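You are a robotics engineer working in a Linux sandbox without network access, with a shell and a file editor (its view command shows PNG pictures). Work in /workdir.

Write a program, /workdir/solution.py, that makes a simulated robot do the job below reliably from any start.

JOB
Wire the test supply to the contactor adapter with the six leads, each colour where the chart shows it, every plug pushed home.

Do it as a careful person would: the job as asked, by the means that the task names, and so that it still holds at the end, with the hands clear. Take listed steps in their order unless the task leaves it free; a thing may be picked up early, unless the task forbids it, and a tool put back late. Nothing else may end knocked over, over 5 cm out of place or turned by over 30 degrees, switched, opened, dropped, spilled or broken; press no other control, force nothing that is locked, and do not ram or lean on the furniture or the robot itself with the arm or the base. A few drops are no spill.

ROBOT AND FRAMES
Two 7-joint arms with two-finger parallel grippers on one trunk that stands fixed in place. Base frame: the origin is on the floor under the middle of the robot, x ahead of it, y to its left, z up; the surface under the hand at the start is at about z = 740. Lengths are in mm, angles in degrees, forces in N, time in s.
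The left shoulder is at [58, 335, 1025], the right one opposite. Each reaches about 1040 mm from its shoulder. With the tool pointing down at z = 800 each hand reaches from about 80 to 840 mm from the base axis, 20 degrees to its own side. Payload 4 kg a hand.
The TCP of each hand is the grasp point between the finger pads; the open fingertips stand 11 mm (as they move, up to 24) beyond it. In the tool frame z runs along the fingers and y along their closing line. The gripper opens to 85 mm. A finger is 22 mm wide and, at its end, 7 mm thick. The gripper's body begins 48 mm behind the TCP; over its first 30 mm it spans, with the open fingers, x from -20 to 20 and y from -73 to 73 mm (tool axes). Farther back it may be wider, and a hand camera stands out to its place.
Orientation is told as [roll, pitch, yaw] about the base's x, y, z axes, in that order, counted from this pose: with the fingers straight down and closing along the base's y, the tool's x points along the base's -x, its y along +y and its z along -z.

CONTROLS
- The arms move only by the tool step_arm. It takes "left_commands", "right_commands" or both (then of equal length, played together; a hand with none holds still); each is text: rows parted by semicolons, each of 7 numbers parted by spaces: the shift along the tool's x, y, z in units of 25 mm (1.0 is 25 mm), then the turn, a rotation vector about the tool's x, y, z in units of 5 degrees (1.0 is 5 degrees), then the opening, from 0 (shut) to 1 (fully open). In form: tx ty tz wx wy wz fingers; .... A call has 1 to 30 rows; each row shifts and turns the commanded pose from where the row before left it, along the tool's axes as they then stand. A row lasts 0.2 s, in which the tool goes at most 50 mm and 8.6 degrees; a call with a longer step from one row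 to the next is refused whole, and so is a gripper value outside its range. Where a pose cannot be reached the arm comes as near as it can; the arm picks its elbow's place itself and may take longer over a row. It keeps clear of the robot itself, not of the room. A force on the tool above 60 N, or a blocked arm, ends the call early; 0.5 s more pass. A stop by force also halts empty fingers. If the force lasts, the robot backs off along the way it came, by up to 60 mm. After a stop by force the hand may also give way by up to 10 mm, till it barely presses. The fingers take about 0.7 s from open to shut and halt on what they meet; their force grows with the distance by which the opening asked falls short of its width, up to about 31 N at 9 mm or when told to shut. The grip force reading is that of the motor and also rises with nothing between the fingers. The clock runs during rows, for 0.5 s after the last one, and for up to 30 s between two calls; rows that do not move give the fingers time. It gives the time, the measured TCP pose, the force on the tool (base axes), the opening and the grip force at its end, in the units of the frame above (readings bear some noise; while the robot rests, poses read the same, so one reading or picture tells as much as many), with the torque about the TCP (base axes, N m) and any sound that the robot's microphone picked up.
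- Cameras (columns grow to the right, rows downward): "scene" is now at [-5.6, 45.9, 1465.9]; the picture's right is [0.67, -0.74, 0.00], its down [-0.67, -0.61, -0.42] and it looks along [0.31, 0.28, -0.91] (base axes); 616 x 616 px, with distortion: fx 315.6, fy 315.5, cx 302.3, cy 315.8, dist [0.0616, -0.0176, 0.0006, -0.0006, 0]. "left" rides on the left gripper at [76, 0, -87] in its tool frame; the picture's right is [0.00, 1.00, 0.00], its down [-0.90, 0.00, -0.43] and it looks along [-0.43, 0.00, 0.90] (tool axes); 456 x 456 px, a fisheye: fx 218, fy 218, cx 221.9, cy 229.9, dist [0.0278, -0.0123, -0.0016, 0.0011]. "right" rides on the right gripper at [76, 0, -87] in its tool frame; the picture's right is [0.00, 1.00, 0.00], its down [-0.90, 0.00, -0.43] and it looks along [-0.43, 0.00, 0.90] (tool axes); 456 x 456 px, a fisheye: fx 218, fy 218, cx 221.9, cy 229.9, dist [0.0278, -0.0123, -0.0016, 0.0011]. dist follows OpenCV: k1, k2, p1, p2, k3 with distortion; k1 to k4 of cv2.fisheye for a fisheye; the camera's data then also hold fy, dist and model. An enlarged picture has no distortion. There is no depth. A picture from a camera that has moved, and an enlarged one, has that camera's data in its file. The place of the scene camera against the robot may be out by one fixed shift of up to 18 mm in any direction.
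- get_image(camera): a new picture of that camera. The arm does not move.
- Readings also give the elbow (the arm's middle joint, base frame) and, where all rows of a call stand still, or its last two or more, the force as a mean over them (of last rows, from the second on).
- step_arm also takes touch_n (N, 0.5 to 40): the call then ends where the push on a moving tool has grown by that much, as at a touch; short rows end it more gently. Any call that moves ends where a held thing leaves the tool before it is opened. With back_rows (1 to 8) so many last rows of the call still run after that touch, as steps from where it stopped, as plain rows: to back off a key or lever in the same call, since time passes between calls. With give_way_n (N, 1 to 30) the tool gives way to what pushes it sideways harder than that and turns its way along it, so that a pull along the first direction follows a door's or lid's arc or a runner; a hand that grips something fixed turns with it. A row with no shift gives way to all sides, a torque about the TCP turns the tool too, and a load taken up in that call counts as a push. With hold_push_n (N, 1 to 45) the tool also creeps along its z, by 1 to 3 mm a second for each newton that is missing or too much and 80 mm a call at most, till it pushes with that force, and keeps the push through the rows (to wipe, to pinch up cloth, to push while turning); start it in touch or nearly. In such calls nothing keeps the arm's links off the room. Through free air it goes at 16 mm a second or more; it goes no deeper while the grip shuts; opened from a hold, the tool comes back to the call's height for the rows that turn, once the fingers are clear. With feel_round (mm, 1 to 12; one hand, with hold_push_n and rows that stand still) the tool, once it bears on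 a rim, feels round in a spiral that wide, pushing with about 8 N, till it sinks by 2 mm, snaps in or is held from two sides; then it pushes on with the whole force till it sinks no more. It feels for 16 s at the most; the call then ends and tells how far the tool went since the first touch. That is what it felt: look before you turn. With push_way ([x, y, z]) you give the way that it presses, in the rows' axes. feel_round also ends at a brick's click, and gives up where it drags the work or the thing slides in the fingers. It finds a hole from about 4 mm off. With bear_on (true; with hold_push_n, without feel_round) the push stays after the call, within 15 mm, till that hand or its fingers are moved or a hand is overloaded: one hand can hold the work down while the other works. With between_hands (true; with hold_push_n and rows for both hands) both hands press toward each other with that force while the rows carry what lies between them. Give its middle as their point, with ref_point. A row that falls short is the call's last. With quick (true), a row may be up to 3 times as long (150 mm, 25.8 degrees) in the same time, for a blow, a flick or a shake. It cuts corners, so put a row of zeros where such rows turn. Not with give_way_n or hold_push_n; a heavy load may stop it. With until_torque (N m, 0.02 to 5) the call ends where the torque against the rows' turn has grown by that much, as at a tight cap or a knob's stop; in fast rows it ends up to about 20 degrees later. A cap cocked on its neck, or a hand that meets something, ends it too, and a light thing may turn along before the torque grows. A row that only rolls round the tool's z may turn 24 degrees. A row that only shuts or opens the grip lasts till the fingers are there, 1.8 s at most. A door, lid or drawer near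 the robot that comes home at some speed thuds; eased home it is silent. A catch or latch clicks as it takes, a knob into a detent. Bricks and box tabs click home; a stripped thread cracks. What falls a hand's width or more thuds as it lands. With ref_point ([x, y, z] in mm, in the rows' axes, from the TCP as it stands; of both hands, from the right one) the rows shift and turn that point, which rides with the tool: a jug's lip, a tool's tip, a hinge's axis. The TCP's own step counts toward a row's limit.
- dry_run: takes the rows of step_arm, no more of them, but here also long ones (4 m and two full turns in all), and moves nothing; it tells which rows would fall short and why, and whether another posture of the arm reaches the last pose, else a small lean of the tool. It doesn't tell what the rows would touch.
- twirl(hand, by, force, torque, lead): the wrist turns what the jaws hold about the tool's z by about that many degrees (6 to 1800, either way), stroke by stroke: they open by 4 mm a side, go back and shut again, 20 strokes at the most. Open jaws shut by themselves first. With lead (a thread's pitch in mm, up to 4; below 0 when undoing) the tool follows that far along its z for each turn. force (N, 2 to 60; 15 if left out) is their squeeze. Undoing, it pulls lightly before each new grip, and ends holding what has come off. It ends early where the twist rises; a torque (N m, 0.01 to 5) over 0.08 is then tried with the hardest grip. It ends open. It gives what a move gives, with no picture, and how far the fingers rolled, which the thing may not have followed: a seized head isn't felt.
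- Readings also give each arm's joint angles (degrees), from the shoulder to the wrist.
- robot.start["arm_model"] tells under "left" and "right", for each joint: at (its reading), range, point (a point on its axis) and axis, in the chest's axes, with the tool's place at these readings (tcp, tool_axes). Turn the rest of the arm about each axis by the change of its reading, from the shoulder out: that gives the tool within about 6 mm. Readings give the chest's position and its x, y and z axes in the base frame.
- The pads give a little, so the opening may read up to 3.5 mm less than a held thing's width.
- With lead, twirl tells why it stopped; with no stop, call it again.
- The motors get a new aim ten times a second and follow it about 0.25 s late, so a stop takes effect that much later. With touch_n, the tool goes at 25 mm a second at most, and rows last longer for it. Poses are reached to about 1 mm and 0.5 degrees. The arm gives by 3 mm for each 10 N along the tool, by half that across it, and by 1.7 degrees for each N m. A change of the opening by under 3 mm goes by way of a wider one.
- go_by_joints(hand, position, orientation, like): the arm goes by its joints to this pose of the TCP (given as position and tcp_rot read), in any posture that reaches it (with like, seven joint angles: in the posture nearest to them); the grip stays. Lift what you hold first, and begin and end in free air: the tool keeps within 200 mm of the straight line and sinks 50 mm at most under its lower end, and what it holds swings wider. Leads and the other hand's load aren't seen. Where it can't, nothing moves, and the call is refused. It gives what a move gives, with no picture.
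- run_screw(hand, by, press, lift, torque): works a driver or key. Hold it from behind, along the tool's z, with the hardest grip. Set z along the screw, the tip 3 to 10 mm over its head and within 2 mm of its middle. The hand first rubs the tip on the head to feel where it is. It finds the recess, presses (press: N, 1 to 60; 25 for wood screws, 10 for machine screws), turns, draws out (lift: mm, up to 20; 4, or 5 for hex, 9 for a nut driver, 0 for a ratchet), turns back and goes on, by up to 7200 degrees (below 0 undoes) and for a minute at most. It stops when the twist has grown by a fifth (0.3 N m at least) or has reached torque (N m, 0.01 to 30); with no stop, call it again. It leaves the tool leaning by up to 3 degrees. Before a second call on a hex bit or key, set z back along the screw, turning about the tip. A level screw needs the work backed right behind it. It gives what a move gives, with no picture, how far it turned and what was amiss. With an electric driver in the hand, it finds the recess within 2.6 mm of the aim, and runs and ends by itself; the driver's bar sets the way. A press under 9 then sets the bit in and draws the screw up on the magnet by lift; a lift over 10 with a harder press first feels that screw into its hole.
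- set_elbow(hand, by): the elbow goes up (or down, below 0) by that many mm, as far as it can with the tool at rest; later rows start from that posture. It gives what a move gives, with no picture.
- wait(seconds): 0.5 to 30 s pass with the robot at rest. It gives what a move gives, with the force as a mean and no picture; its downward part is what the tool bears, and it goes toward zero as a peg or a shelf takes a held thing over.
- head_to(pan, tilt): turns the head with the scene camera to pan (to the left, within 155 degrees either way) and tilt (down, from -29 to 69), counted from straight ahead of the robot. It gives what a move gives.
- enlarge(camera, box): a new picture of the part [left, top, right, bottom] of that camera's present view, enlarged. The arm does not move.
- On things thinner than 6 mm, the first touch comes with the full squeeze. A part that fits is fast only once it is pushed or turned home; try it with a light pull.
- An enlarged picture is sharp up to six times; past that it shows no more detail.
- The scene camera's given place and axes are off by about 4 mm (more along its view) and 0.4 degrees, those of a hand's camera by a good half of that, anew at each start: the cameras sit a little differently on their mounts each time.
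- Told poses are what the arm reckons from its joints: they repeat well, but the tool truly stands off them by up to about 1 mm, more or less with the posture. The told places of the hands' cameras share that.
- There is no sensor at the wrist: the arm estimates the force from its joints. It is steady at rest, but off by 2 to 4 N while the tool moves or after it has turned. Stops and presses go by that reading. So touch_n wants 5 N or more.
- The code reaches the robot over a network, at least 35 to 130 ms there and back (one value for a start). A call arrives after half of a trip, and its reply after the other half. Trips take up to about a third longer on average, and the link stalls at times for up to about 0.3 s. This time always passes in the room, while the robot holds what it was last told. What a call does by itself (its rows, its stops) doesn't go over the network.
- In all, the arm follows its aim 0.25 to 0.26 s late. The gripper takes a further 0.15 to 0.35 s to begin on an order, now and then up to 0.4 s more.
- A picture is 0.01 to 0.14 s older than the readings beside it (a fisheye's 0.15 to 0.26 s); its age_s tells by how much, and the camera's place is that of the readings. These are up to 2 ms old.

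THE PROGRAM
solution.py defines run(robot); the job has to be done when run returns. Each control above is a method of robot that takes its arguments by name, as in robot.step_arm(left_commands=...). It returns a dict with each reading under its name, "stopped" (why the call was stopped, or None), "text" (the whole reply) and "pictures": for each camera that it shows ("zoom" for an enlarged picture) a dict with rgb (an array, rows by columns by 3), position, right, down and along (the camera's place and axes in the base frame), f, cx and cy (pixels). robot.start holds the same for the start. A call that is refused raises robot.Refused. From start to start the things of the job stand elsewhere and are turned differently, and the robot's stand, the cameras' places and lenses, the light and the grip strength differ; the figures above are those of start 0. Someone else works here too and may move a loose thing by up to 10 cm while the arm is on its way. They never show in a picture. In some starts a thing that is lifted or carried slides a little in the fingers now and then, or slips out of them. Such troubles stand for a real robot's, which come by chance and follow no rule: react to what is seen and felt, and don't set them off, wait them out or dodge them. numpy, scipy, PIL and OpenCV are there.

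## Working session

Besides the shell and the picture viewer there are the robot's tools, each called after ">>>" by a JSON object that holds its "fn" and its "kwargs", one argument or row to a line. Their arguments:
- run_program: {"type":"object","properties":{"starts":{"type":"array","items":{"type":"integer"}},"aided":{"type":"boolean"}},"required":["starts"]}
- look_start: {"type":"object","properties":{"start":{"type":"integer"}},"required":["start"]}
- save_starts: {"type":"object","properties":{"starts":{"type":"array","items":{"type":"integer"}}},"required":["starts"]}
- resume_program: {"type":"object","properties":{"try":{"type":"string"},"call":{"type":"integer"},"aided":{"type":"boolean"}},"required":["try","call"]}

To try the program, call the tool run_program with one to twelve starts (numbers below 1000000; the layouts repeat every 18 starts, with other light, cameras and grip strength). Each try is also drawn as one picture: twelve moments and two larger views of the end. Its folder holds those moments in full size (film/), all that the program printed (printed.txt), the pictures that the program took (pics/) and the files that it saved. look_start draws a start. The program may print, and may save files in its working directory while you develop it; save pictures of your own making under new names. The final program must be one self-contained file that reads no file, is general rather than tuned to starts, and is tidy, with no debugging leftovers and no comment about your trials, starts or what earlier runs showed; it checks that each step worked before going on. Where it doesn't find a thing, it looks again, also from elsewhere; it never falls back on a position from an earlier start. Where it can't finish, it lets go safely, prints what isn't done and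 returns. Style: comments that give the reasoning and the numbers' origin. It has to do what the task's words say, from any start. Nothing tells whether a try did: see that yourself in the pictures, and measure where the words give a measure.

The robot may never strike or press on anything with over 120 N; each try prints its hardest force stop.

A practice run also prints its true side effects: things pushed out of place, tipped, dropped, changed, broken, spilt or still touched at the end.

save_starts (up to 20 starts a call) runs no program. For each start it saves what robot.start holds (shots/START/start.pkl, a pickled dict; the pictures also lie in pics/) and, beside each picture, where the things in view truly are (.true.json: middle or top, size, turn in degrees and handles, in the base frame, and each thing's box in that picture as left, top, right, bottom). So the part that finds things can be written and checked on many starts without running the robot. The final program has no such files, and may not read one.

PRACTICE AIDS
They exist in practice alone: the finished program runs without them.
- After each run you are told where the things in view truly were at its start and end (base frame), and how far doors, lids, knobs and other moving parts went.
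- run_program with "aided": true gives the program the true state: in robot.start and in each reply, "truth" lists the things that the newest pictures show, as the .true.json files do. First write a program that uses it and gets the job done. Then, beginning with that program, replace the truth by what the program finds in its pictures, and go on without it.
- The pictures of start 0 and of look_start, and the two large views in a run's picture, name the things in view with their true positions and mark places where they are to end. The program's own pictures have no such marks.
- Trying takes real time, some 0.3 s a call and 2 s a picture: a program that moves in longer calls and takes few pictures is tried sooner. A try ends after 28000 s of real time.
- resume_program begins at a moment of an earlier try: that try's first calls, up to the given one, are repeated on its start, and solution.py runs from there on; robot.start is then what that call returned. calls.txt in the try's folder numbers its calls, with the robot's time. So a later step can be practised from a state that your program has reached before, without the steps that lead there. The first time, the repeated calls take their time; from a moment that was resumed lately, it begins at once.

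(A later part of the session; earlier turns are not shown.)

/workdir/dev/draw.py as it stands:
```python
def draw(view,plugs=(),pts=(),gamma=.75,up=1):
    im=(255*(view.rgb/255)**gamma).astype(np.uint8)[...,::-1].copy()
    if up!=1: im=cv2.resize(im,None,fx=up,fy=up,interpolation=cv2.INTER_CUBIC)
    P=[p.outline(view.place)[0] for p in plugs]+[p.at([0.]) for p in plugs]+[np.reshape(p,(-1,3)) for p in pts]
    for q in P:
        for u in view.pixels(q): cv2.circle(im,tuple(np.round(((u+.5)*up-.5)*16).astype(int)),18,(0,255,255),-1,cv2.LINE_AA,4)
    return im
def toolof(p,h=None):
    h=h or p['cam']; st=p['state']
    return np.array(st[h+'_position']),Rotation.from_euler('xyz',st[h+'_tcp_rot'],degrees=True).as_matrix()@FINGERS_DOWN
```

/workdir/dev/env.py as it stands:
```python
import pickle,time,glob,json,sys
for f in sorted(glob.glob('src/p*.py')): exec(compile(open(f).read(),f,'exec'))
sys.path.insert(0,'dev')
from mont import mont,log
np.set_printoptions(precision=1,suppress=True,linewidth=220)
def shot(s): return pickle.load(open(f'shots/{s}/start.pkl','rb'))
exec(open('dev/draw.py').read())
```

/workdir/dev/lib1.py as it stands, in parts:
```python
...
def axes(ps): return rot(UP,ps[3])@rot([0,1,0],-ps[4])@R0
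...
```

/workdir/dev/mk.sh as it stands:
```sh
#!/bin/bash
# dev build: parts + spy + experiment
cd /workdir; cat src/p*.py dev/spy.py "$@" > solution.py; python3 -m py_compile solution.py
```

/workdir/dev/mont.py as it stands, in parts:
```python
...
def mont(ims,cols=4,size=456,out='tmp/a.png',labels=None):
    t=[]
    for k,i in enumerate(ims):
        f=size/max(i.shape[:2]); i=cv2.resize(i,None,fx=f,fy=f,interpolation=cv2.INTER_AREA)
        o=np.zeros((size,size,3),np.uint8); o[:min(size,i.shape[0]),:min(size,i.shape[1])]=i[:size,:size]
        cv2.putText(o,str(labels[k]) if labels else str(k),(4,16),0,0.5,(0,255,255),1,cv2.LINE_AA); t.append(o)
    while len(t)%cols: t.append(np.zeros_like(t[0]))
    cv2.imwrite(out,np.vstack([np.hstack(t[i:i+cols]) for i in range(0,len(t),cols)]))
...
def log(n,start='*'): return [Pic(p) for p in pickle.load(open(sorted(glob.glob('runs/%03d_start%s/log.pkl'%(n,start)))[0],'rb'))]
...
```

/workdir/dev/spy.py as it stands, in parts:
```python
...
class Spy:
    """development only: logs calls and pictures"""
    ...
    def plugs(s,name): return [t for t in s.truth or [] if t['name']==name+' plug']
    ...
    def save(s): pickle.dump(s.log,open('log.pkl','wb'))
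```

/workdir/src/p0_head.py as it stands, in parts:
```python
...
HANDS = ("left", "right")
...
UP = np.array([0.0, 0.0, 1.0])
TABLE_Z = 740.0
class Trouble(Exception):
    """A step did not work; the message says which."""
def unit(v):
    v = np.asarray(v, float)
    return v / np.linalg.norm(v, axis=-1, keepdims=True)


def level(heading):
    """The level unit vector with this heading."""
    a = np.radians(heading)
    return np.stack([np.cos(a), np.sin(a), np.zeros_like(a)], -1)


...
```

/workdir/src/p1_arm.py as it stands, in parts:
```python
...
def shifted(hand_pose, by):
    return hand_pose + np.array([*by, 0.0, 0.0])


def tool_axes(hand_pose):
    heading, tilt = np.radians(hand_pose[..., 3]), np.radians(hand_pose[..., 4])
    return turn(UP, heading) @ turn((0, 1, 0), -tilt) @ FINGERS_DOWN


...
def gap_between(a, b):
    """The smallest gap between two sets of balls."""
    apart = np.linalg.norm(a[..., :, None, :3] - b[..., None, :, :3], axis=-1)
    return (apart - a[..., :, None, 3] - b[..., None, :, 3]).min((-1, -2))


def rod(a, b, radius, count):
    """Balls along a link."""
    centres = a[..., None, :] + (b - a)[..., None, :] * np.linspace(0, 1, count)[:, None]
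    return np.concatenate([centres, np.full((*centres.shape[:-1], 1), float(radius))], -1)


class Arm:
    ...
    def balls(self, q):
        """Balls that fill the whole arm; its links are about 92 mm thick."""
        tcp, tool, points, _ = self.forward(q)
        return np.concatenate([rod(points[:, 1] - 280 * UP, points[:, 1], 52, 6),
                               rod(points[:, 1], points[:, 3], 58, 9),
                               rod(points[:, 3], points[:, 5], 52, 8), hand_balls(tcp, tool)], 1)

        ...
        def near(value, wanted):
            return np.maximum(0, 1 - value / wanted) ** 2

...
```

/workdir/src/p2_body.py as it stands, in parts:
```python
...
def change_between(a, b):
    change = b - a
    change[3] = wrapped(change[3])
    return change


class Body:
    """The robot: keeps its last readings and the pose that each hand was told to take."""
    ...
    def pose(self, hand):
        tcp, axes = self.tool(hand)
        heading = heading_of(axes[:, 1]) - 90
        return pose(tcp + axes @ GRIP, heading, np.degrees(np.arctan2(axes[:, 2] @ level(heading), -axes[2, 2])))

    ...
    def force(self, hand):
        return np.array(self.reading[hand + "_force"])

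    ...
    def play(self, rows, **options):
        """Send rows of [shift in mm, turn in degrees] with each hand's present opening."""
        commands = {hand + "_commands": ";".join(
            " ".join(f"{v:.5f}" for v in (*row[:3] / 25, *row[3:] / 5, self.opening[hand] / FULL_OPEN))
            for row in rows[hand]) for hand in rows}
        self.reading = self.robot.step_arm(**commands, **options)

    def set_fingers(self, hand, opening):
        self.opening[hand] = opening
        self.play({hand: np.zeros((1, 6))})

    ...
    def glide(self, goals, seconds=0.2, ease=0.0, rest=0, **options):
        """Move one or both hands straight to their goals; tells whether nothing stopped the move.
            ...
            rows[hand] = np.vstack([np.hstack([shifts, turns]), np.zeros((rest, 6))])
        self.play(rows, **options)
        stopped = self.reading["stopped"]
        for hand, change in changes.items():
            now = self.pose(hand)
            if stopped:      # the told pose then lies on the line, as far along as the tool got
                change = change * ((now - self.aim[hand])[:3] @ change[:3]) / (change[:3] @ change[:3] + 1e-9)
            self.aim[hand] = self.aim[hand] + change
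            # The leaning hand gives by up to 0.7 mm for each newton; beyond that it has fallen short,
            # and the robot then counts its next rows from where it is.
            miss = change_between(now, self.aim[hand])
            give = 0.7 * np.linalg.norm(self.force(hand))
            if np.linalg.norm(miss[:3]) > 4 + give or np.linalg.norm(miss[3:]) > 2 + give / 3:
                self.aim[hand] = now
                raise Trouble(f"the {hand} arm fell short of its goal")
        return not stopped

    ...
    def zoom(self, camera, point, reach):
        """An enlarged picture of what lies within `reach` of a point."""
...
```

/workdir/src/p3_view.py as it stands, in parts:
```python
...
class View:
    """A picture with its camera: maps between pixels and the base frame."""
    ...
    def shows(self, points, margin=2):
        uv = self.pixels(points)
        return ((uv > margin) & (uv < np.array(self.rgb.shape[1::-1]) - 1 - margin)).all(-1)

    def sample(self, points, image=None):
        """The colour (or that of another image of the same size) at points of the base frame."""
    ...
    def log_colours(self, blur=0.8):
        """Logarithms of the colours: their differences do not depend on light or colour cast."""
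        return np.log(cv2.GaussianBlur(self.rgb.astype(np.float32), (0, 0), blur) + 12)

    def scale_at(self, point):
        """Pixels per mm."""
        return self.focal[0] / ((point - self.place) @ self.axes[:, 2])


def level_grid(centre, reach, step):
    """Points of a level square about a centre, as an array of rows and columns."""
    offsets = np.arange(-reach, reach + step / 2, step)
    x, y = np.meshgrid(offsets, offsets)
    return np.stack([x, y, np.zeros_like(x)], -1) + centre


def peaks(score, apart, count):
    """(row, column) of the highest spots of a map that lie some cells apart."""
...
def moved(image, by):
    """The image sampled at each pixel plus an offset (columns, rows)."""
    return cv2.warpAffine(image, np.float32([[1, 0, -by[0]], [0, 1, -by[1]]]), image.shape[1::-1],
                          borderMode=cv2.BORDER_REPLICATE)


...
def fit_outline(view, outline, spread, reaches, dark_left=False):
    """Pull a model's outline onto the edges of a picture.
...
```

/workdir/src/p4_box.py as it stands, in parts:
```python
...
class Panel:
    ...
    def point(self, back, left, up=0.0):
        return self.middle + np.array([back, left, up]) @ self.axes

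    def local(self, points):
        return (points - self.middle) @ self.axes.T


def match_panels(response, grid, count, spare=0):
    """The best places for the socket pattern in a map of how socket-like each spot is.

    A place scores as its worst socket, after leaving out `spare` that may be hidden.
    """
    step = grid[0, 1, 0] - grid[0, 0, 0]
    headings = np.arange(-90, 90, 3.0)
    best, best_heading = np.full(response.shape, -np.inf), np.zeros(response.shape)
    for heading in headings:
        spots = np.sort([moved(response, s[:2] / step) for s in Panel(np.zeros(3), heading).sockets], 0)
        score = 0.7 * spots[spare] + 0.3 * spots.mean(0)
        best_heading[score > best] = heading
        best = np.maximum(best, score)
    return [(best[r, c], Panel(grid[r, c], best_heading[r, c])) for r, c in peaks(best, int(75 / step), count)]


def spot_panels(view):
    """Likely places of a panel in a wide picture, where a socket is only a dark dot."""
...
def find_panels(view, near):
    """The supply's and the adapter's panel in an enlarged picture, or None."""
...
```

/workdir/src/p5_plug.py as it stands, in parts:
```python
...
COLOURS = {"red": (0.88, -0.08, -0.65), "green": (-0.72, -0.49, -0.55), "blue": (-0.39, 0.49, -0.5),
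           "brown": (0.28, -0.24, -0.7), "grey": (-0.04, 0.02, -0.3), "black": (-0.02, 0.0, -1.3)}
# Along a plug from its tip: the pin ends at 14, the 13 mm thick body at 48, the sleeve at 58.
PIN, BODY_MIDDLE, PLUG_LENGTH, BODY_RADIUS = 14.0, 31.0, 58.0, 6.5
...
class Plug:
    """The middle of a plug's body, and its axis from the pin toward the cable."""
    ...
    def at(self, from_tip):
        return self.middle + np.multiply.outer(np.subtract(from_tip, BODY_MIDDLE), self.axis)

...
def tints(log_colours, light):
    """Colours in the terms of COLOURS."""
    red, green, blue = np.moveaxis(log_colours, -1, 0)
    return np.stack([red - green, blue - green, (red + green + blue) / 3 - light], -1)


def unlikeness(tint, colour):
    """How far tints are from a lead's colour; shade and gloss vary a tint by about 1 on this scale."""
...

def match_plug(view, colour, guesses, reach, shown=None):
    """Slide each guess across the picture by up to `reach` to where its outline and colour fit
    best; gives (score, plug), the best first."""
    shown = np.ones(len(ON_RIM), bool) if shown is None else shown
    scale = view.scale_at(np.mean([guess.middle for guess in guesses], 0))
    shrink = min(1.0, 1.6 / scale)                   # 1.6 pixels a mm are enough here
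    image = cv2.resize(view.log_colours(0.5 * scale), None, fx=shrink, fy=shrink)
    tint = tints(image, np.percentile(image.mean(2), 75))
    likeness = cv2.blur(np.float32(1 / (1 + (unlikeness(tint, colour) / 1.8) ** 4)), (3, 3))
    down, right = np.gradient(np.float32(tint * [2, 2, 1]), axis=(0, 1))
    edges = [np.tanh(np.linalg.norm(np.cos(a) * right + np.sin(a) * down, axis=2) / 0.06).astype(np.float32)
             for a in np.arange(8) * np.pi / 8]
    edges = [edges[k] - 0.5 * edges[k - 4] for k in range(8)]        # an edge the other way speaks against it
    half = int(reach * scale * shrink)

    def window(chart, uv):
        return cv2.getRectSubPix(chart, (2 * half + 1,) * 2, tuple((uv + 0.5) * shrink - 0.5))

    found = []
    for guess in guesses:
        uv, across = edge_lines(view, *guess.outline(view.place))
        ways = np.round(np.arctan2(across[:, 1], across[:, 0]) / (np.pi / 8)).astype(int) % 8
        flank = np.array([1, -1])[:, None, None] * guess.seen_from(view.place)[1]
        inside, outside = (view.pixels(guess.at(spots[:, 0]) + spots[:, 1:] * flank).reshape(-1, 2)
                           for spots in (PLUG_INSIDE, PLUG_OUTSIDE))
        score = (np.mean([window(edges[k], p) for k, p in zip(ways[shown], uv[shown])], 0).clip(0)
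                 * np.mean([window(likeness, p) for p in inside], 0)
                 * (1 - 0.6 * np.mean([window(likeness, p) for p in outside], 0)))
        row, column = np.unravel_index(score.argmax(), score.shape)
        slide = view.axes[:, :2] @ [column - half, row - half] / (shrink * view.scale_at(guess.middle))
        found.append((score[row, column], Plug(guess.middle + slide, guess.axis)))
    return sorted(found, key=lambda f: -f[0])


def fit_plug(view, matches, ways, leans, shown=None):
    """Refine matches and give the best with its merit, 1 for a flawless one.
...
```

View /workdir/tmp/a.png

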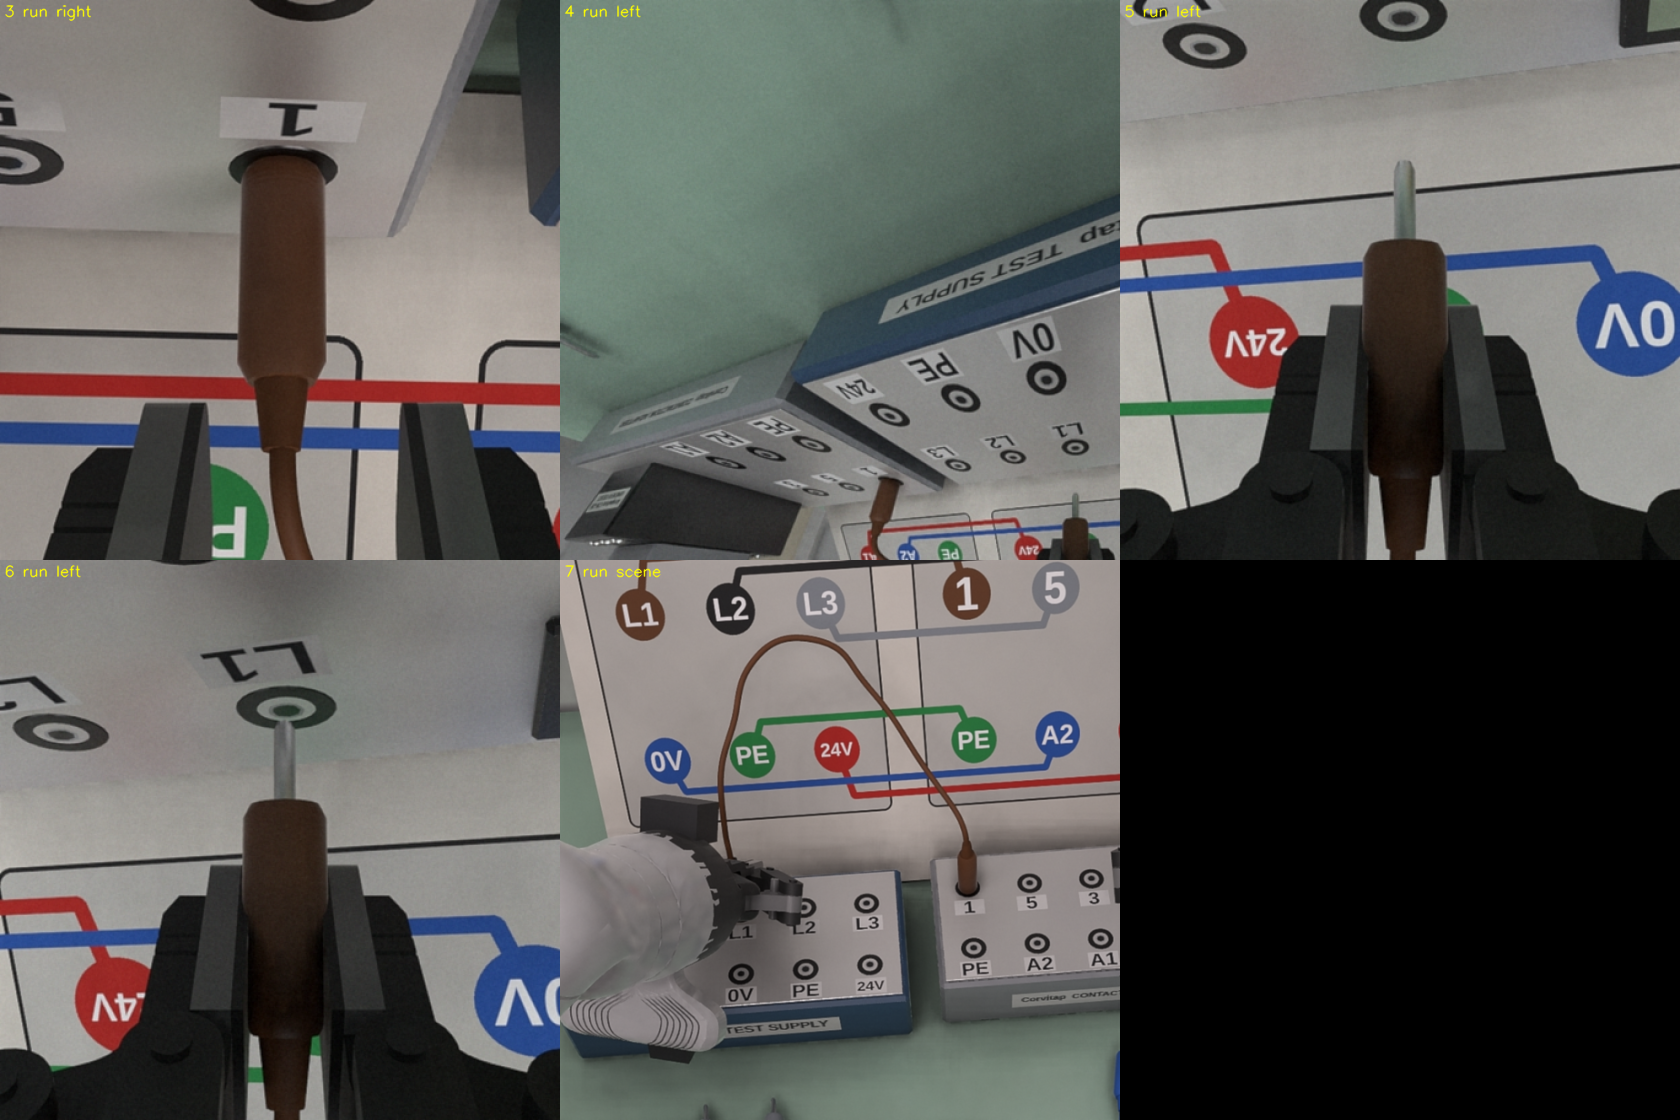

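```bash
cd /workdir && sed -n '72,76p' runs/014_start14/calls.txt
python3 - <<'EOF'
s=open('src/p2_body.py').read()
old=s[s.index("            # The leaning hand gives by"):s.index("        return not stopped")]
new='''        if "as far as the arm can" in self.reading["text"]:
            for hand in goals:        # the robot counts the next rows of such an arm from where it is
                if np.abs(change_between(self.pose(hand), self.aim[hand])).max() > 2:
                    self.aim[hand] = self.pose(hand)
            raise Trouble("an arm fell short of its goal")
'''
s=s.replace(old,new)
open('src/p2_body.py','w').write(s)
EOF
cat > dev/e12.py <<'EOF'
def run(robot):
    s=Spy(robot,False)
    np.set_printoptions(precision=1,suppress=True)
    try:
        b=Body(s); b.opening={'left':0,'right':22}
        def tr(h):
            t=min(s.plugs('brown'),key=lambda t:np.linalg.norm(t['centre']-b.pose(h)[:3])); return t['centre'],t['tilt'],t['foot_top_z'][0]
        def say(k,h): print('  ',k,b.reading['time'],b.aim[h][2].round(1),b.pose(h)[[0,1,2,4]],b.force(h)-f0,tr(h),[l[:150] for l in b.reading['text'].split('\n') if 'heard' in l or 'felt' in l],(b.reading['stopped'] or '')[:20])
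        h='left'; b.aim[h]=pose([561.9,107.9,796.1],-15,45); f0=0
        b.glide({h:shifted(b.aim[h],[0,0,10.5])}); say('unload',h)
        b.set_fingers(h,22); say('open',h); b.zoom(h,np.array([550,111,805.]),45)
        b.set_fingers(h,0); say('shut',h)
        base=b.aim[h].copy()
        b.glide({h:shifted(base,[0,0,-9])},.4); say('push',h); b.zoom(h,np.array([550,111,805.]),45)
        for k in (0,4,6,8,10,12): b.glide({h:shifted(base,[0,0,k])}); say('pull',h)
        top=shifted(base,[0,0,17]); b.glide({h:top},rest=2); say('top',h); b.zoom(h,top[:3]-12*UP,45)
        for off in ([0,1.2],[0,-1.8],[2.4,0],[-3.5,0]):
            b.glide({h:shifted(top,[*off,0])}); f0=b.force(h)
            b.glide({h:shifted(top,[*off,-10])},.6); say(off,h)
            b.glide({h:shifted(top,[*off,-2])})
        b.play({h:np.zeros((3,6))},hold_push_n=14,feel_round=5,push_way=(-UP@tool_axes(b.aim[h])).tolist()); say('feel',h)
        b.play({h:np.zeros((3,6))}); say('rest',h)
    finally: s.save()
EOF
dev/mk.sh dev/e12.py
```

```text
72 69.2 s step_arm
73 70.3 s step_arm
74 71.7 s step_arm
75 71.7 s enlarge
76 72.5 s step_arm
```

>>> {"fn": "resume_program", "kwargs": {
  "try": "014_start14",
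  "call": 74,
  "aided": true
}}

```text
start 14: the program ran to its end; ended at 102 s after 31 calls; force stops 0; side effects: brown test lead a is still touched; picture: runs/015_start14/film.png
truly, at the start (base frame, mm): red lead middle [275.0, 273.0, 743.0]; red plug middle [381.0, 245.0, 746.0], turned -117.0 degrees; red plug middle [361.0, 205.0, 746.0], turned -117.0 degrees; grey lead middle [291.0, 116.0, 743.0]; grey plug middle [398.0, 140.0, 746.0], turned -89.0 degrees; grey plug middle [399.0, 96.0, 746.0], turned -89.0 degrees; green lead middle [261.0, 36.0, 743.0]; green plug middle [370.0, 51.0, 746.0], turned -93.0 degrees; green plug middle [367.0, 7.0, 746.0], turned -93.0 degrees; brown lead middle [314.0, -72.0, 743.0]; brown plug middle [422.0, -52.0, 746.0], turned -91.0 degrees; brown plug middle [421.0, -96.0, 746.0], turned -91.0 degrees; blue lead middle [317.0, -137.0, 743.0]; blue plug middle [427.0, -135.0, 746.0], turned -100.0 degrees; blue plug middle [419.0, -178.0, 746.0], turned -100.0 degrees; black lead middle [291.0, -297.0, 743.0]
truly, at the end (base frame, mm): red lead middle [275.0, 273.0, 743.0]; red plug middle [381.0, 245.0, 746.0], turned -117.0 degrees; red plug middle [361.0, 205.0, 746.0], turned -117.0 degrees; grey lead middle [291.0, 116.0, 743.0]; grey plug middle [398.0, 140.0, 746.0], turned -89.0 degrees; grey plug middle [399.0, 96.0, 746.0], turned -89.0 degrees; green lead middle [261.0, 36.0, 743.0]; green plug middle [370.0, 51.0, 746.0], turned -93.0 degrees; green plug middle [367.0, 7.0, 746.0], turned -93.0 degrees; brown lead middle [592.0, 47.0, 884.0]; brown plug middle [550.0, 111.0, 800.0], turned -60.0 degrees; brown plug middle [557.0, -42.0, 800.0], turned -149.0 degrees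; blue lead middle [317.0, -137.0, 743.0]; blue plug middle [427.0, -135.0, 746.0], turned -100.0 degrees; blue plug middle [419.0, -178.0, 746.0], turned -100.0 degrees; black lead middle [291.0, -297.0, 743.0]
   unload 72.6 806.6 [561.9 107.6 806.8  45.3] [-2.1  2.   1.8] ([553.0, 110.0, 802.0], 7, 772.0) [] 
   open 73.7 806.6 [561.7 107.4 805.5  44.9] [-1.   1.6  0.2] ([550.0, 111.0, 802.0], 1, 773.0) [] 
   shut 74.9 806.6 [561.8 107.7 806.3  45. ] [-0.1  1.8  0.8] ([550.0, 111.0, 802.0], 1, 773.0) [] 
   push 75.8 797.6 [562.  107.5 804.8  45.2] [-3.4  3.7 13.5] ([550.0, 111.0, 800.0], 0, 771.0) ['heard: snap'] 
   pull 77.4 806.6 [562.1 107.5 804.8  44.9] [ 0.   1.2 -3.5] ([550.0, 111.0, 800.0], 1, 771.0) [] 
   pull 78.1 810.6 [562.2 107.7 808.9  44.8] [-2.9  1.8 -6.8] ([550.0, 111.0, 804.0], 1, 775.0) [] 
   pull 78.8 812.6 [562.  107.6 813.2  44.9] [-1.7  1.6 -3.6] ([550.0, 111.0, 808.0], 1, 779.0) [] 
   pull 79.7 814.6 [562.  107.7 816.1  44.9] [-2.   1.8 -0.1] ([550.0, 111.0, 811.0], 1, 782.0) ['heard: pop'] 
   pull 81.2 816.6 [561.9 107.8 816.3  44.9] [-1.4  1.3 -0.3] ([550.0, 111.0, 812.0], 1, 783.0) [] 
   pull 82.0 818.6 [562.  107.7 817.4  44.9] [-1.   1.3 -1.4] ([550.0, 111.0, 813.0], 1, 783.0) [] 
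   top 83.1 823.6 [561.8 107.4 822.9  44.9] [-1.1  1.9 -1.8] ([550.0, 111.0, 818.0], 1, 789.0) [] 
   [0, 1.2] 85.0 813.6 [561.9 107.7 814.5  45.1] [-0.4 -2.7  4. ] ([550.0, 111.0, 810.0], 0, 781.0) [] 
   [0, -1.8] 87.8 813.6 [562.4 106.5 817.5  45.1] [-2.   1.4  8.8] ([551.0, 110.0, 813.0], 0, 784.0) [] 
   [2.4, 0] 90.4 813.6 [564.6 107.6 818.4  45.1] [-2.3  1.7 11.3] ([553.0, 111.0, 813.0], 0, 784.0) [] 
   [-3.5, 0] 93.0 813.6 [558.9 108.3 818.4  45.1] [-2.3  1.5 11.1] ([547.0, 111.0, 814.0], 0, 784.0) [] 
   feel 100.5 821.6 [561.5 107.7 804.8  45.5] [1.1 0.3 1. ] ([550.0, 111.0, 800.0], 0, 771.0) ['heard: snap'] stopped in row 3 (le
   rest 101.6 821.6 [561.5 107.7 804.8  45.5] [0.5 0.3 0.6] ([550.0, 111.0, 800.0], 0, 771.0) []
```

```bash
cd /workdir && python3 - <<'EOF'
exec(open('dev/env.py').read())
st=shot(14); ims=[]
off={'right':np.array([.8,-.85,4.3]),'left':np.array([-1.7,1.5,-2.1])}
for h in HANDS:
    v=View(st['pictures'][h]); tcp,ax=toolof({'state':st},h); w=st[h+'_gripper_width']/2
    v.place=v.place-ax@off[h]
    pts=[[x,s*y,z] for s in(1,-1) for x in(11,-11) for y in(w,w+7) for z in(11,-26.5)]
    im=draw(v,pts=[tcp+np.array(pts)@ax.T],up=5,gamma=.55)
    ims.append(im[5*235:5*385,5*70:5*390])
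cv2.imwrite('tmp/a.png',np.vstack(ims))
EOF
```

```text
(no output)
```

View /workdir/tmp/a.png

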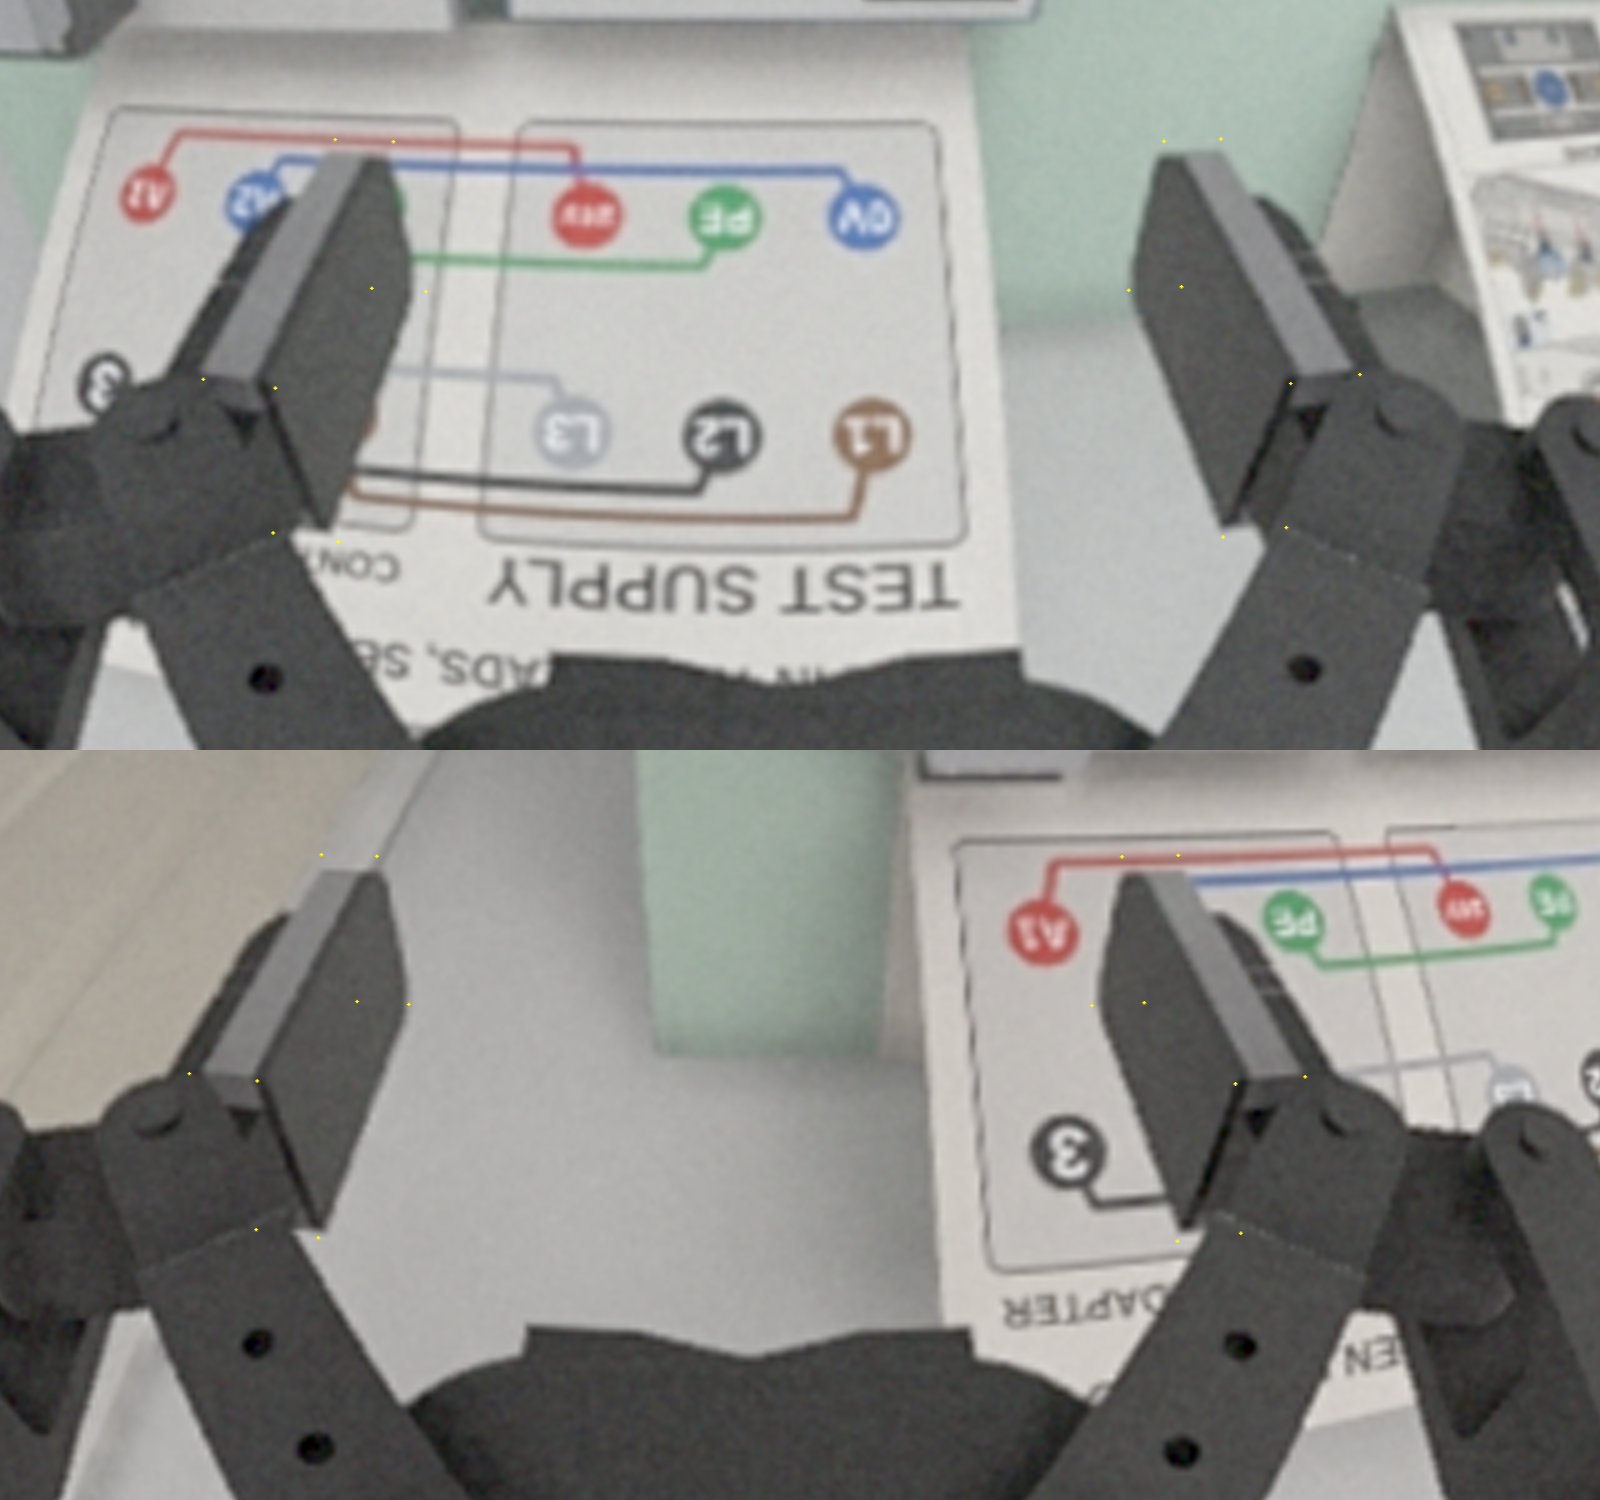

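```bash
cd /workdir && cat >> src/p3_view.py <<'EOF'
def mount_error(view, tcp, axes):
    """How far (tool frame) a hand's camera truly sits from its told place, judged by where it
    sees its own fully open pads; zeros if they do not show clearly."""
    points, tangents = [], []
    for side in (1, -1):
        # The pads' outline against the room, with their rounded edges: far edge, end, near tip.
        corners = np.array([(-10.0, 42.7, -26), (-10.0, 42.7, 10.3), (10.0, 42.7, 10.3), (10.0, 49.2, 10.3)])
        for a, b in zip(corners * [1, side, 1], corners[1:] * [1, side, 1]):
            points += list(np.linspace(a, b, 14)[3:-3])
            tangents += [side * unit(b - a)] * 8
    points, tangents = tcp + np.array(points) @ axes.T, np.array(tangents) @ axes.T
    inward = unit(np.cross(tangents, points - view.place))
    errors = np.array(list(itertools.product(np.arange(-9, 9.1, 1.5), repeat=3)))
    spots = points - (errors @ axes.T)[:, None]
    light = view.log_colours().mean(2)
    contrast = np.tanh(view.sample(spots - inward, light) - view.sample(spots + inward, light))
    rough = errors[contrast.mean(1).argmax()]
    change, support = fit_outline(view, lambda c: (points - axes @ (rough + c), tangents), (2, 2, 2),
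                                  (1.5, 1.0, 1.0), dark_left=True)
    return (rough + change) * (support > 0.6)


EOF
python3 - <<'EOF'
exec(open('dev/env.py').read())
E=[]
for s in range(18):
    st=shot(s)
    E.append([mount_error(View(st['pictures'][h]),*toolof({'state':st},h)) for h in HANDS]); print(s,*E[-1])
E=np.reshape(E,(-1,3)); print(E.mean(0),E.std(0))
EOF
```

```text
0 [-0.  0.  0.] [-0.  0.  0.]
1 [-0. -0. -0.] [ 0. -0.  0.]
2 [-0.  0. -0.] [0. 0. 0.]
3 [-0. -0.  0.] [0. 0. 0.]
4 [-0. -0.  0.] [-0. -0.  0.]
5 [-0.  0. -0.] [-0. -0.  0.]
6 [ 0. -0.  0.] [-0.  0.  0.]
7 [ 0. -0.  0.] [-0.  0.  0.]
8 [-0.  0. -0.] [-0.  0.  0.]
9 [-0. -0. -0.] [-0. -0. -0.]
10 [-0.  0. -0.] [ 0. -0. -0.]
11 [-0. -0. -0.] [-0. -0. -0.]
12 [-0.  0.  0.] [-0. -0. -0.]
13 [-0.  0. -0.] [-0.  0.  0.]
14 [-0.  0.  0.] [-0.  0. -0.]
15 [-0. -0.  0.] [-0.  0. -0.]
16 [-0.  0. -0.] [-0. -0. -0.]
17 [-0. -0. -0.] [0. 0. 0.]
[0. 0. 0.] [0. 0. 0.]
```

```bash
cd /workdir && sed -i 's/tangents += \[side \* unit(b - a)\] \* 8/tangents += [side * unit(a - b)] * 8/' src/p3_view.py && python3 - <<'EOF'
exec(open('dev/env.py').read())
E=[]
for s in range(18):
    st=shot(s)
    E.append([mount_error(View(st['pictures'][h]),*toolof({'state':st},h)) for h in HANDS]); print(s,*E[-1])
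E=np.reshape(E,(-1,3)); print(E.mean(0),E.std(0))
EOF
```

```text
0 [ 0.6 -0.5  1.6] [-1.   0.1 -1.1]
1 [ 1.8  1.3 -2.9] [ 2.2  1.1 -3.7]
2 [-0.5 -0.2  5.3] [ 2.3 -0.  -5.8]
3 [ 3.9 -1.5  1.9] [-2.1 -1.2  1.6]
4 [1.2 1.8 1.1] [ 4.1  1.5 -1.9]
5 [ 3.1  0.3 -4. ] [ 3.1  1.  -2.3]
6 [ 0.8  2.2 -1.8] [ 0.   0.3 -0.9]
7 [-0.1  3.1  0.3] [ 1.3 -0.3 -0.8]
8 [-0.4 -1.2 -3.2] [ 4.9  0.2 -1.2]
9 [-1.5  0.4 -2. ] [-0.9  1.2  2.1]
10 [1.6 0.7 5. ] [ 0.9  1.6 -2.1]
11 [ 1.2 -0.1  2.8] [ 5.2  0.7 -4. ]
12 [-0.8 -0.1 -0.2] [ 3.6  4.4 -1.5]
13 [ 1.3 -1.8 -2.7] [-0.3 -0.2 -1.4]
14 [ 2.4 -1.   1.4] [ 0.8  0.5 -5.7]
15 [-0.4  2.3 -0.4] [0.5 1.3 0.6]
16 [ 2.7 -1.5  0.5] [ 0.7  0.9 -0.8]
17 [-1.5  0.8 -0.3] [ 0.8 -1.8  4. ]
[ 1.2  0.5 -0.6] [1.8 1.3 2.6]
```

```bash
cd /workdir && python3 - <<'EOF'
s=open('src/p3_view.py').read()
s=s.replace("""        # The pads' outline against the room, with their rounded edges: far edge, end, near tip.
        corners = np.array([(-10.0, 42.7, -26), (-10.0, 42.7, 10.3), (10.0, 42.7, 10.3), (10.0, 49.2, 10.3)])""",
"""        # A pad's outline against the room: its far edge, its end and its rounded near corner.
        corners = np.array([(-11, 42.7, -26), (-11, 42.7, 11), (9, 42.7, 11), (9, 49.2, 11)])""")
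open('src/p3_view.py','w').write(s)

s=open('src/p5_plug.py').read()
s=s.replace("def match_plug(view, colour, guesses, reach, shown=None):","def match_plug(view, colour, guesses, reach, shown=None, table=None):")
s=s.replace("likeness = cv2.blur(np.float32(1 / (1 + (unlikeness(tint, colour) / 1.8) ** 4)), (3, 3))","alike = cv2.blur(likeness(tint, colour, table), (3, 3))")
s=s.replace("window(likeness, p)","window(alike, p)")
s=s.replace('''def match_plug(''','''def off_table(tint, table):
    """How sure it is (0 to 1) that tints are neither the table's nor a shadow on it."""
    apart = np.maximum(np.linalg.norm((tint - table)[..., :2], axis=-1) / 0.06, (table[2] - tint[..., 2]) / 0.6)
    return 1 - 1 / (1 + apart ** 4)


def likeness(tint, colour, table=None):
    """How sure it is (0 to 1) that tints are a lead's."""
    alike = 1 / (1 + (unlikeness(tint, colour) / 1.8) ** 4)
    return np.float32(alike if table is None else alike * off_table(tint, table))


def match_plug(''')
s+='''def table_map(view, middle, reach):
    """A level grid about a point, its tints and the table's tint, which is the most common one."""
    grid = level_grid(middle, reach, 1.0)
    colours = view.sample(grid, view.log_colours(0.7 * view.scale_at(middle)))
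    tint = tints(colours, np.percentile(colours.mean(2), 75))
    some = tint[::5, ::5][view.shows(grid[::5, ::5]) & (tint[::5, ::5, 2] > -0.5)]
    # The boxes' grey can fill as much of a picture as the table, but is less green.
    greenish = some[np.abs(some[:, :2] - TABLE_TINT).max(1) < 0.08]
    return grid, tint, np.median(greenish, 0) if len(greenish) else np.array([*TABLE_TINT, 0])


def find_lying_plugs(view, colour, near, reach, height=TABLE_Z):
    """The plugs of one lead that lie within `reach` of a point, the clearest first (two at most).

    Each carries `clutter`: the share of the fingers' room beside it that something else takes up.
    """
    grid, tint, table = table_map(view, np.array([*near[:2], height + BODY_RADIUS]), reach)
    thick = cv2.blur(likeness(tint, colour, table) * view.shows(grid, 8), (9, 9))
    slim = thick - cv2.blur(thick, (41, 41))
    colours = view.log_colours()
    light = np.percentile(view.sample(grid[::5, ::5], colours).mean(2), 75)
    found = []
    for spot in peaks(slim, 14, 8):
        if slim[spot] < 0.3 or any(np.linalg.norm(grid[spot] - plug.middle) < 16 for _, plug in found):
            continue
        guesses = [Plug(grid[spot], level(heading)) for heading in np.arange(0, 360, 7.5)]
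        matches = match_plug(view, colour, guesses, 16, table=table)[:2]
        if matches[0][0] < 0.2:
            continue
        # A plug rests a little askew where it lies on a cable.
        plug, merit = fit_plug(view, matches, np.diag([2, 2, 0.7]),
                               np.array([0.06 * np.cross(UP, matches[0][1].axis), 0.03 * UP]))
        own = np.median(tints(view.sample(plug.at(np.arange(18, 45)), colours), light), 0)
        if merit > 0.35 and min(COLOURS, key=lambda name: unlikeness(own, name)) == colour:
            beside = np.outer(np.r_[-21:-9, 10:22], np.cross(UP, plug.axis))[:, None] + plug.at(np.arange(18, 45, 2))
            plug.clutter = off_table(tints(view.sample(beside, colours), light), table).mean()
            found.append((merit, plug))
    found = [plug for _, plug in sorted(found, key=lambda f: -f[0])]
    return found[:1] + [plug for plug in found[1:] if np.linalg.norm(plug.middle - found[0].middle) > 11][:1]


def read_chart(view, bench):
    """The colour of each socket's disc on the chart, {hand: six colours}, or None.

    The chart shows both boxes from above, so its two rows of six discs are the two rows of sockets.
    """
    flat = level_grid(np.zeros(3), 280, 1.0)[130:-130]
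    grid = bench.chart_foot - flat[..., :1] * bench.axes[1] + (150 - flat[..., 1:2]) * bench.chart_up
    colours = view.sample(grid, view.log_colours())
    spokes = level(np.arange(0, 360, 15.0))[:, :2]
    # A disc is about 30 mm across; its lettering and its wire spoil the contrast on a few spokes.
    discs = np.max([np.sort([(moved(colours, (radius + 2.5) * spoke) - moved(colours, (radius - 2) * spoke)).mean(2)
                             for spoke in spokes], 0)[4] for radius in (13, 14.5, 16)], 0)
    spots = np.array(peaks(discs, 30, 12))
    if discs[tuple(spots.T)].min() < 0.08:
        return None
    rows = spots[spots[:, 0].argsort()].reshape(2, 6, 2)
    rows = np.take_along_axis(rows, rows[..., 1:].argsort(1), 1)
    if np.ptp(rows[..., 0], axis=1).max() > 50 or np.ptp(rows[0, :, 1] - rows[1, :, 1]) > 30:
        return None
    wiring = {}
    for hand, box in zip(HANDS, (rows[:, :3], rows[:, 3:])):
        seen = []
        for spot in box.reshape(-1, 2):
            ink, paper = (np.median(colours[tuple(np.clip(np.round(spot + radius * spokes).astype(int), 0,
                                                          np.array(discs.shape) - 1).T)], 0) for radius in (11.5, 20))
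            seen.append(tints(ink - paper, 0))
        cost = np.array([[unlikeness(tint, colour) for colour in COLOURS] for tint in seen])
        pairs = optimize.linear_sum_assignment(cost)       # each box takes each colour once
        if cost[pairs].max() > 3:
            return None
        wiring[hand] = [list(COLOURS)[i] for i in pairs[1]]
    return wiring


'''
s=s.replace('''# Along a plug from its tip''','''TABLE_TINT = (-0.14, -0.10)
# Along a plug from its tip''')
open('src/p5_plug.py','w').write(s)

s=open('src/p4_box.py').read()
s=s.replace('''def match_panels(''','''def block_gap(points, radii, low, high):
    """The gap between balls and a block with these corners; below 0 where they overlap."""
    beyond = np.maximum(np.array(low) - points, points - np.array(high))
    return (np.linalg.norm(beyond.clip(0), axis=-1) + beyond.max(-1).clip(None, 0) - radii).min(-1)


class Bench(Panel):
    """Both boxes, in a frame midway between them.  The left hand serves the supply, the right one
    the adapter."""

    def __init__(self, panels):
        super().__init__(np.mean([p.middle for p in panels], 0), np.mean([p.heading for p in panels]))
        self.panels = dict(zip(HANDS, panels))
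        # The chart stands behind the boxes and leans back by 22 degrees.
        self.chart_foot = self.point(105, 0, -45)
        self.chart_up = unit(UP + 0.4 * self.axes[0])

    def gap(self, balls, filled=()):
        """The gap between balls and the table, boxes, contactor, chart and the plugs in `filled`."""
        points, radii = balls[..., :3], balls[..., 3]
        supply, adapter = (self.panels[hand].local(points) for hand in HANDS)
        chart = (points - self.chart_foot) @ np.column_stack(
            [np.cross(self.axes[1], self.chart_up), self.axes[1], self.chart_up])
        gaps = [(points[..., 2] - radii - TABLE_Z).min(-1),
                block_gap(supply, radii, (-50, -67, -45), (50, 153, 0)),
                block_gap(adapter, radii, (-50, -153, -45), (50, 67, 0)),
                block_gap(adapter, radii, (-39, -144, 0), (39, -92, 50)),          # contactor
                block_gap(adapter, radii, (-22, -144, 0), (22, -92, 74)),          # its cap
                block_gap(chart, radii, (0, -1500, 0), (300, 1500, 330))]          # other charts stand in line
        return np.min(gaps + [self.plug_gap(balls, *socket) for socket in filled], 0)

    def plug_gap(self, balls, hand, index):
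        """The gap to a seated plug with the stiff first piece of its cable."""
        socket = self.panels[hand].sockets[index]
        return gap_between(balls, np.vstack([rod(socket + 6 * UP, socket + 30 * UP, 7, 4),
                                             rod(socket + 40 * UP, socket + 64 * UP, 3, 5)]))


def match_panels(''',1)
open('src/p4_box.py','w').write(s)
EOF
cat > dev/a7.py <<'EOF'
exec(open('dev/env.py').read())
ims=[]
for st in (0,12,13,17):
    L=log(12,st); g=spot_panels(View(shot(st)['pictures']['scene']))[0]
    B=Bench(find_panels(View(L[0]),g.middle)); t0=time.time()
    print(st,read_chart(View(L[2]),B),round(time.time()-t0,1))
    for i,vv in zip((3,4,5),(230,-10,-250)):
        v=View(L[i]); t0=time.time(); F={c:find_lying_plugs(v,c,B.point(-190,vv),190) for c in COLOURS}
        print('   ',round(time.time()-t0,1),{c:[round(float(p.clutter),2) for p in f] for c,f in F.items() if f})
        ims.append(draw(v,[p for f in F.values() for p in f]))
mont(ims,4,480)
EOF
python3 dev/a7.py
```

```text
0 {'left': ['brown', 'black', 'grey', 'blue', 'green', 'red'], 'right': ['brown', 'grey', 'black', 'green', 'blue', 'red']} 0.5
    5.9 {'red': [0.15, 0.18], 'green': [0.06], 'grey': [0.03, 0.03]}
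    5.5 {'green': [0.03, 0.04], 'blue': [0.02, 0.02], 'brown': [0.04, 0.05], 'grey': [0.01, 0.01]}
    4.6 {'blue': [0.02, 0.01], 'brown': [0.04], 'black': [0.01, 0.01]}
12 {'left': ['brown', 'black', 'grey', 'blue', 'green', 'red'], 'right': ['brown', 'grey', 'black', 'green', 'blue', 'red']} 0.4
    5.0 {'red': [0.09, 0.09], 'grey': [0.33, 0.12]}
    6.3 {'green': [0.11, 0.1], 'blue': [0.05], 'brown': [0.07, 0.07], 'grey': [0.31, 0.1]}
    4.7 {'blue': [0.03, 0.04], 'brown': [0.05], 'black': [0.01, 0.02]}
13 {'left': ['brown', 'black', 'grey', 'blue', 'green', 'red'], 'right': ['brown', 'grey', 'black', 'green', 'blue', 'red']} 0.5
    4.6 {'red': [0.05, 0.06], 'grey': [0.01, 0.01]}
    5.4 {'green': [0.01, 0.01], 'blue': [0.02, 0.01], 'brown': [0.02, 0.02], 'grey': [0.01, 0.01]}
    5.0 {'blue': [0.01, 0.01], 'black': [0.02, 0.01]}
17 {'left': ['brown', 'black', 'grey', 'blue', 'green', 'red'], 'right': ['brown', 'grey', 'black', 'green', 'blue', 'red']} 0.4
    5.0 {'red': [0.21, 0.22], 'grey': [0.13, 0.13]}
    6.9 {'red': [0.2, 0.21], 'green': [0.07, 0.08], 'blue': [0.04, 0.03], 'brown': [0.06, 0.1], 'grey': [0.11, 0.12]}
    5.7 {'blue': [0.02, 0.02], 'brown': [0.05, 0.06], 'black': [0.01, 0.02]}
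```

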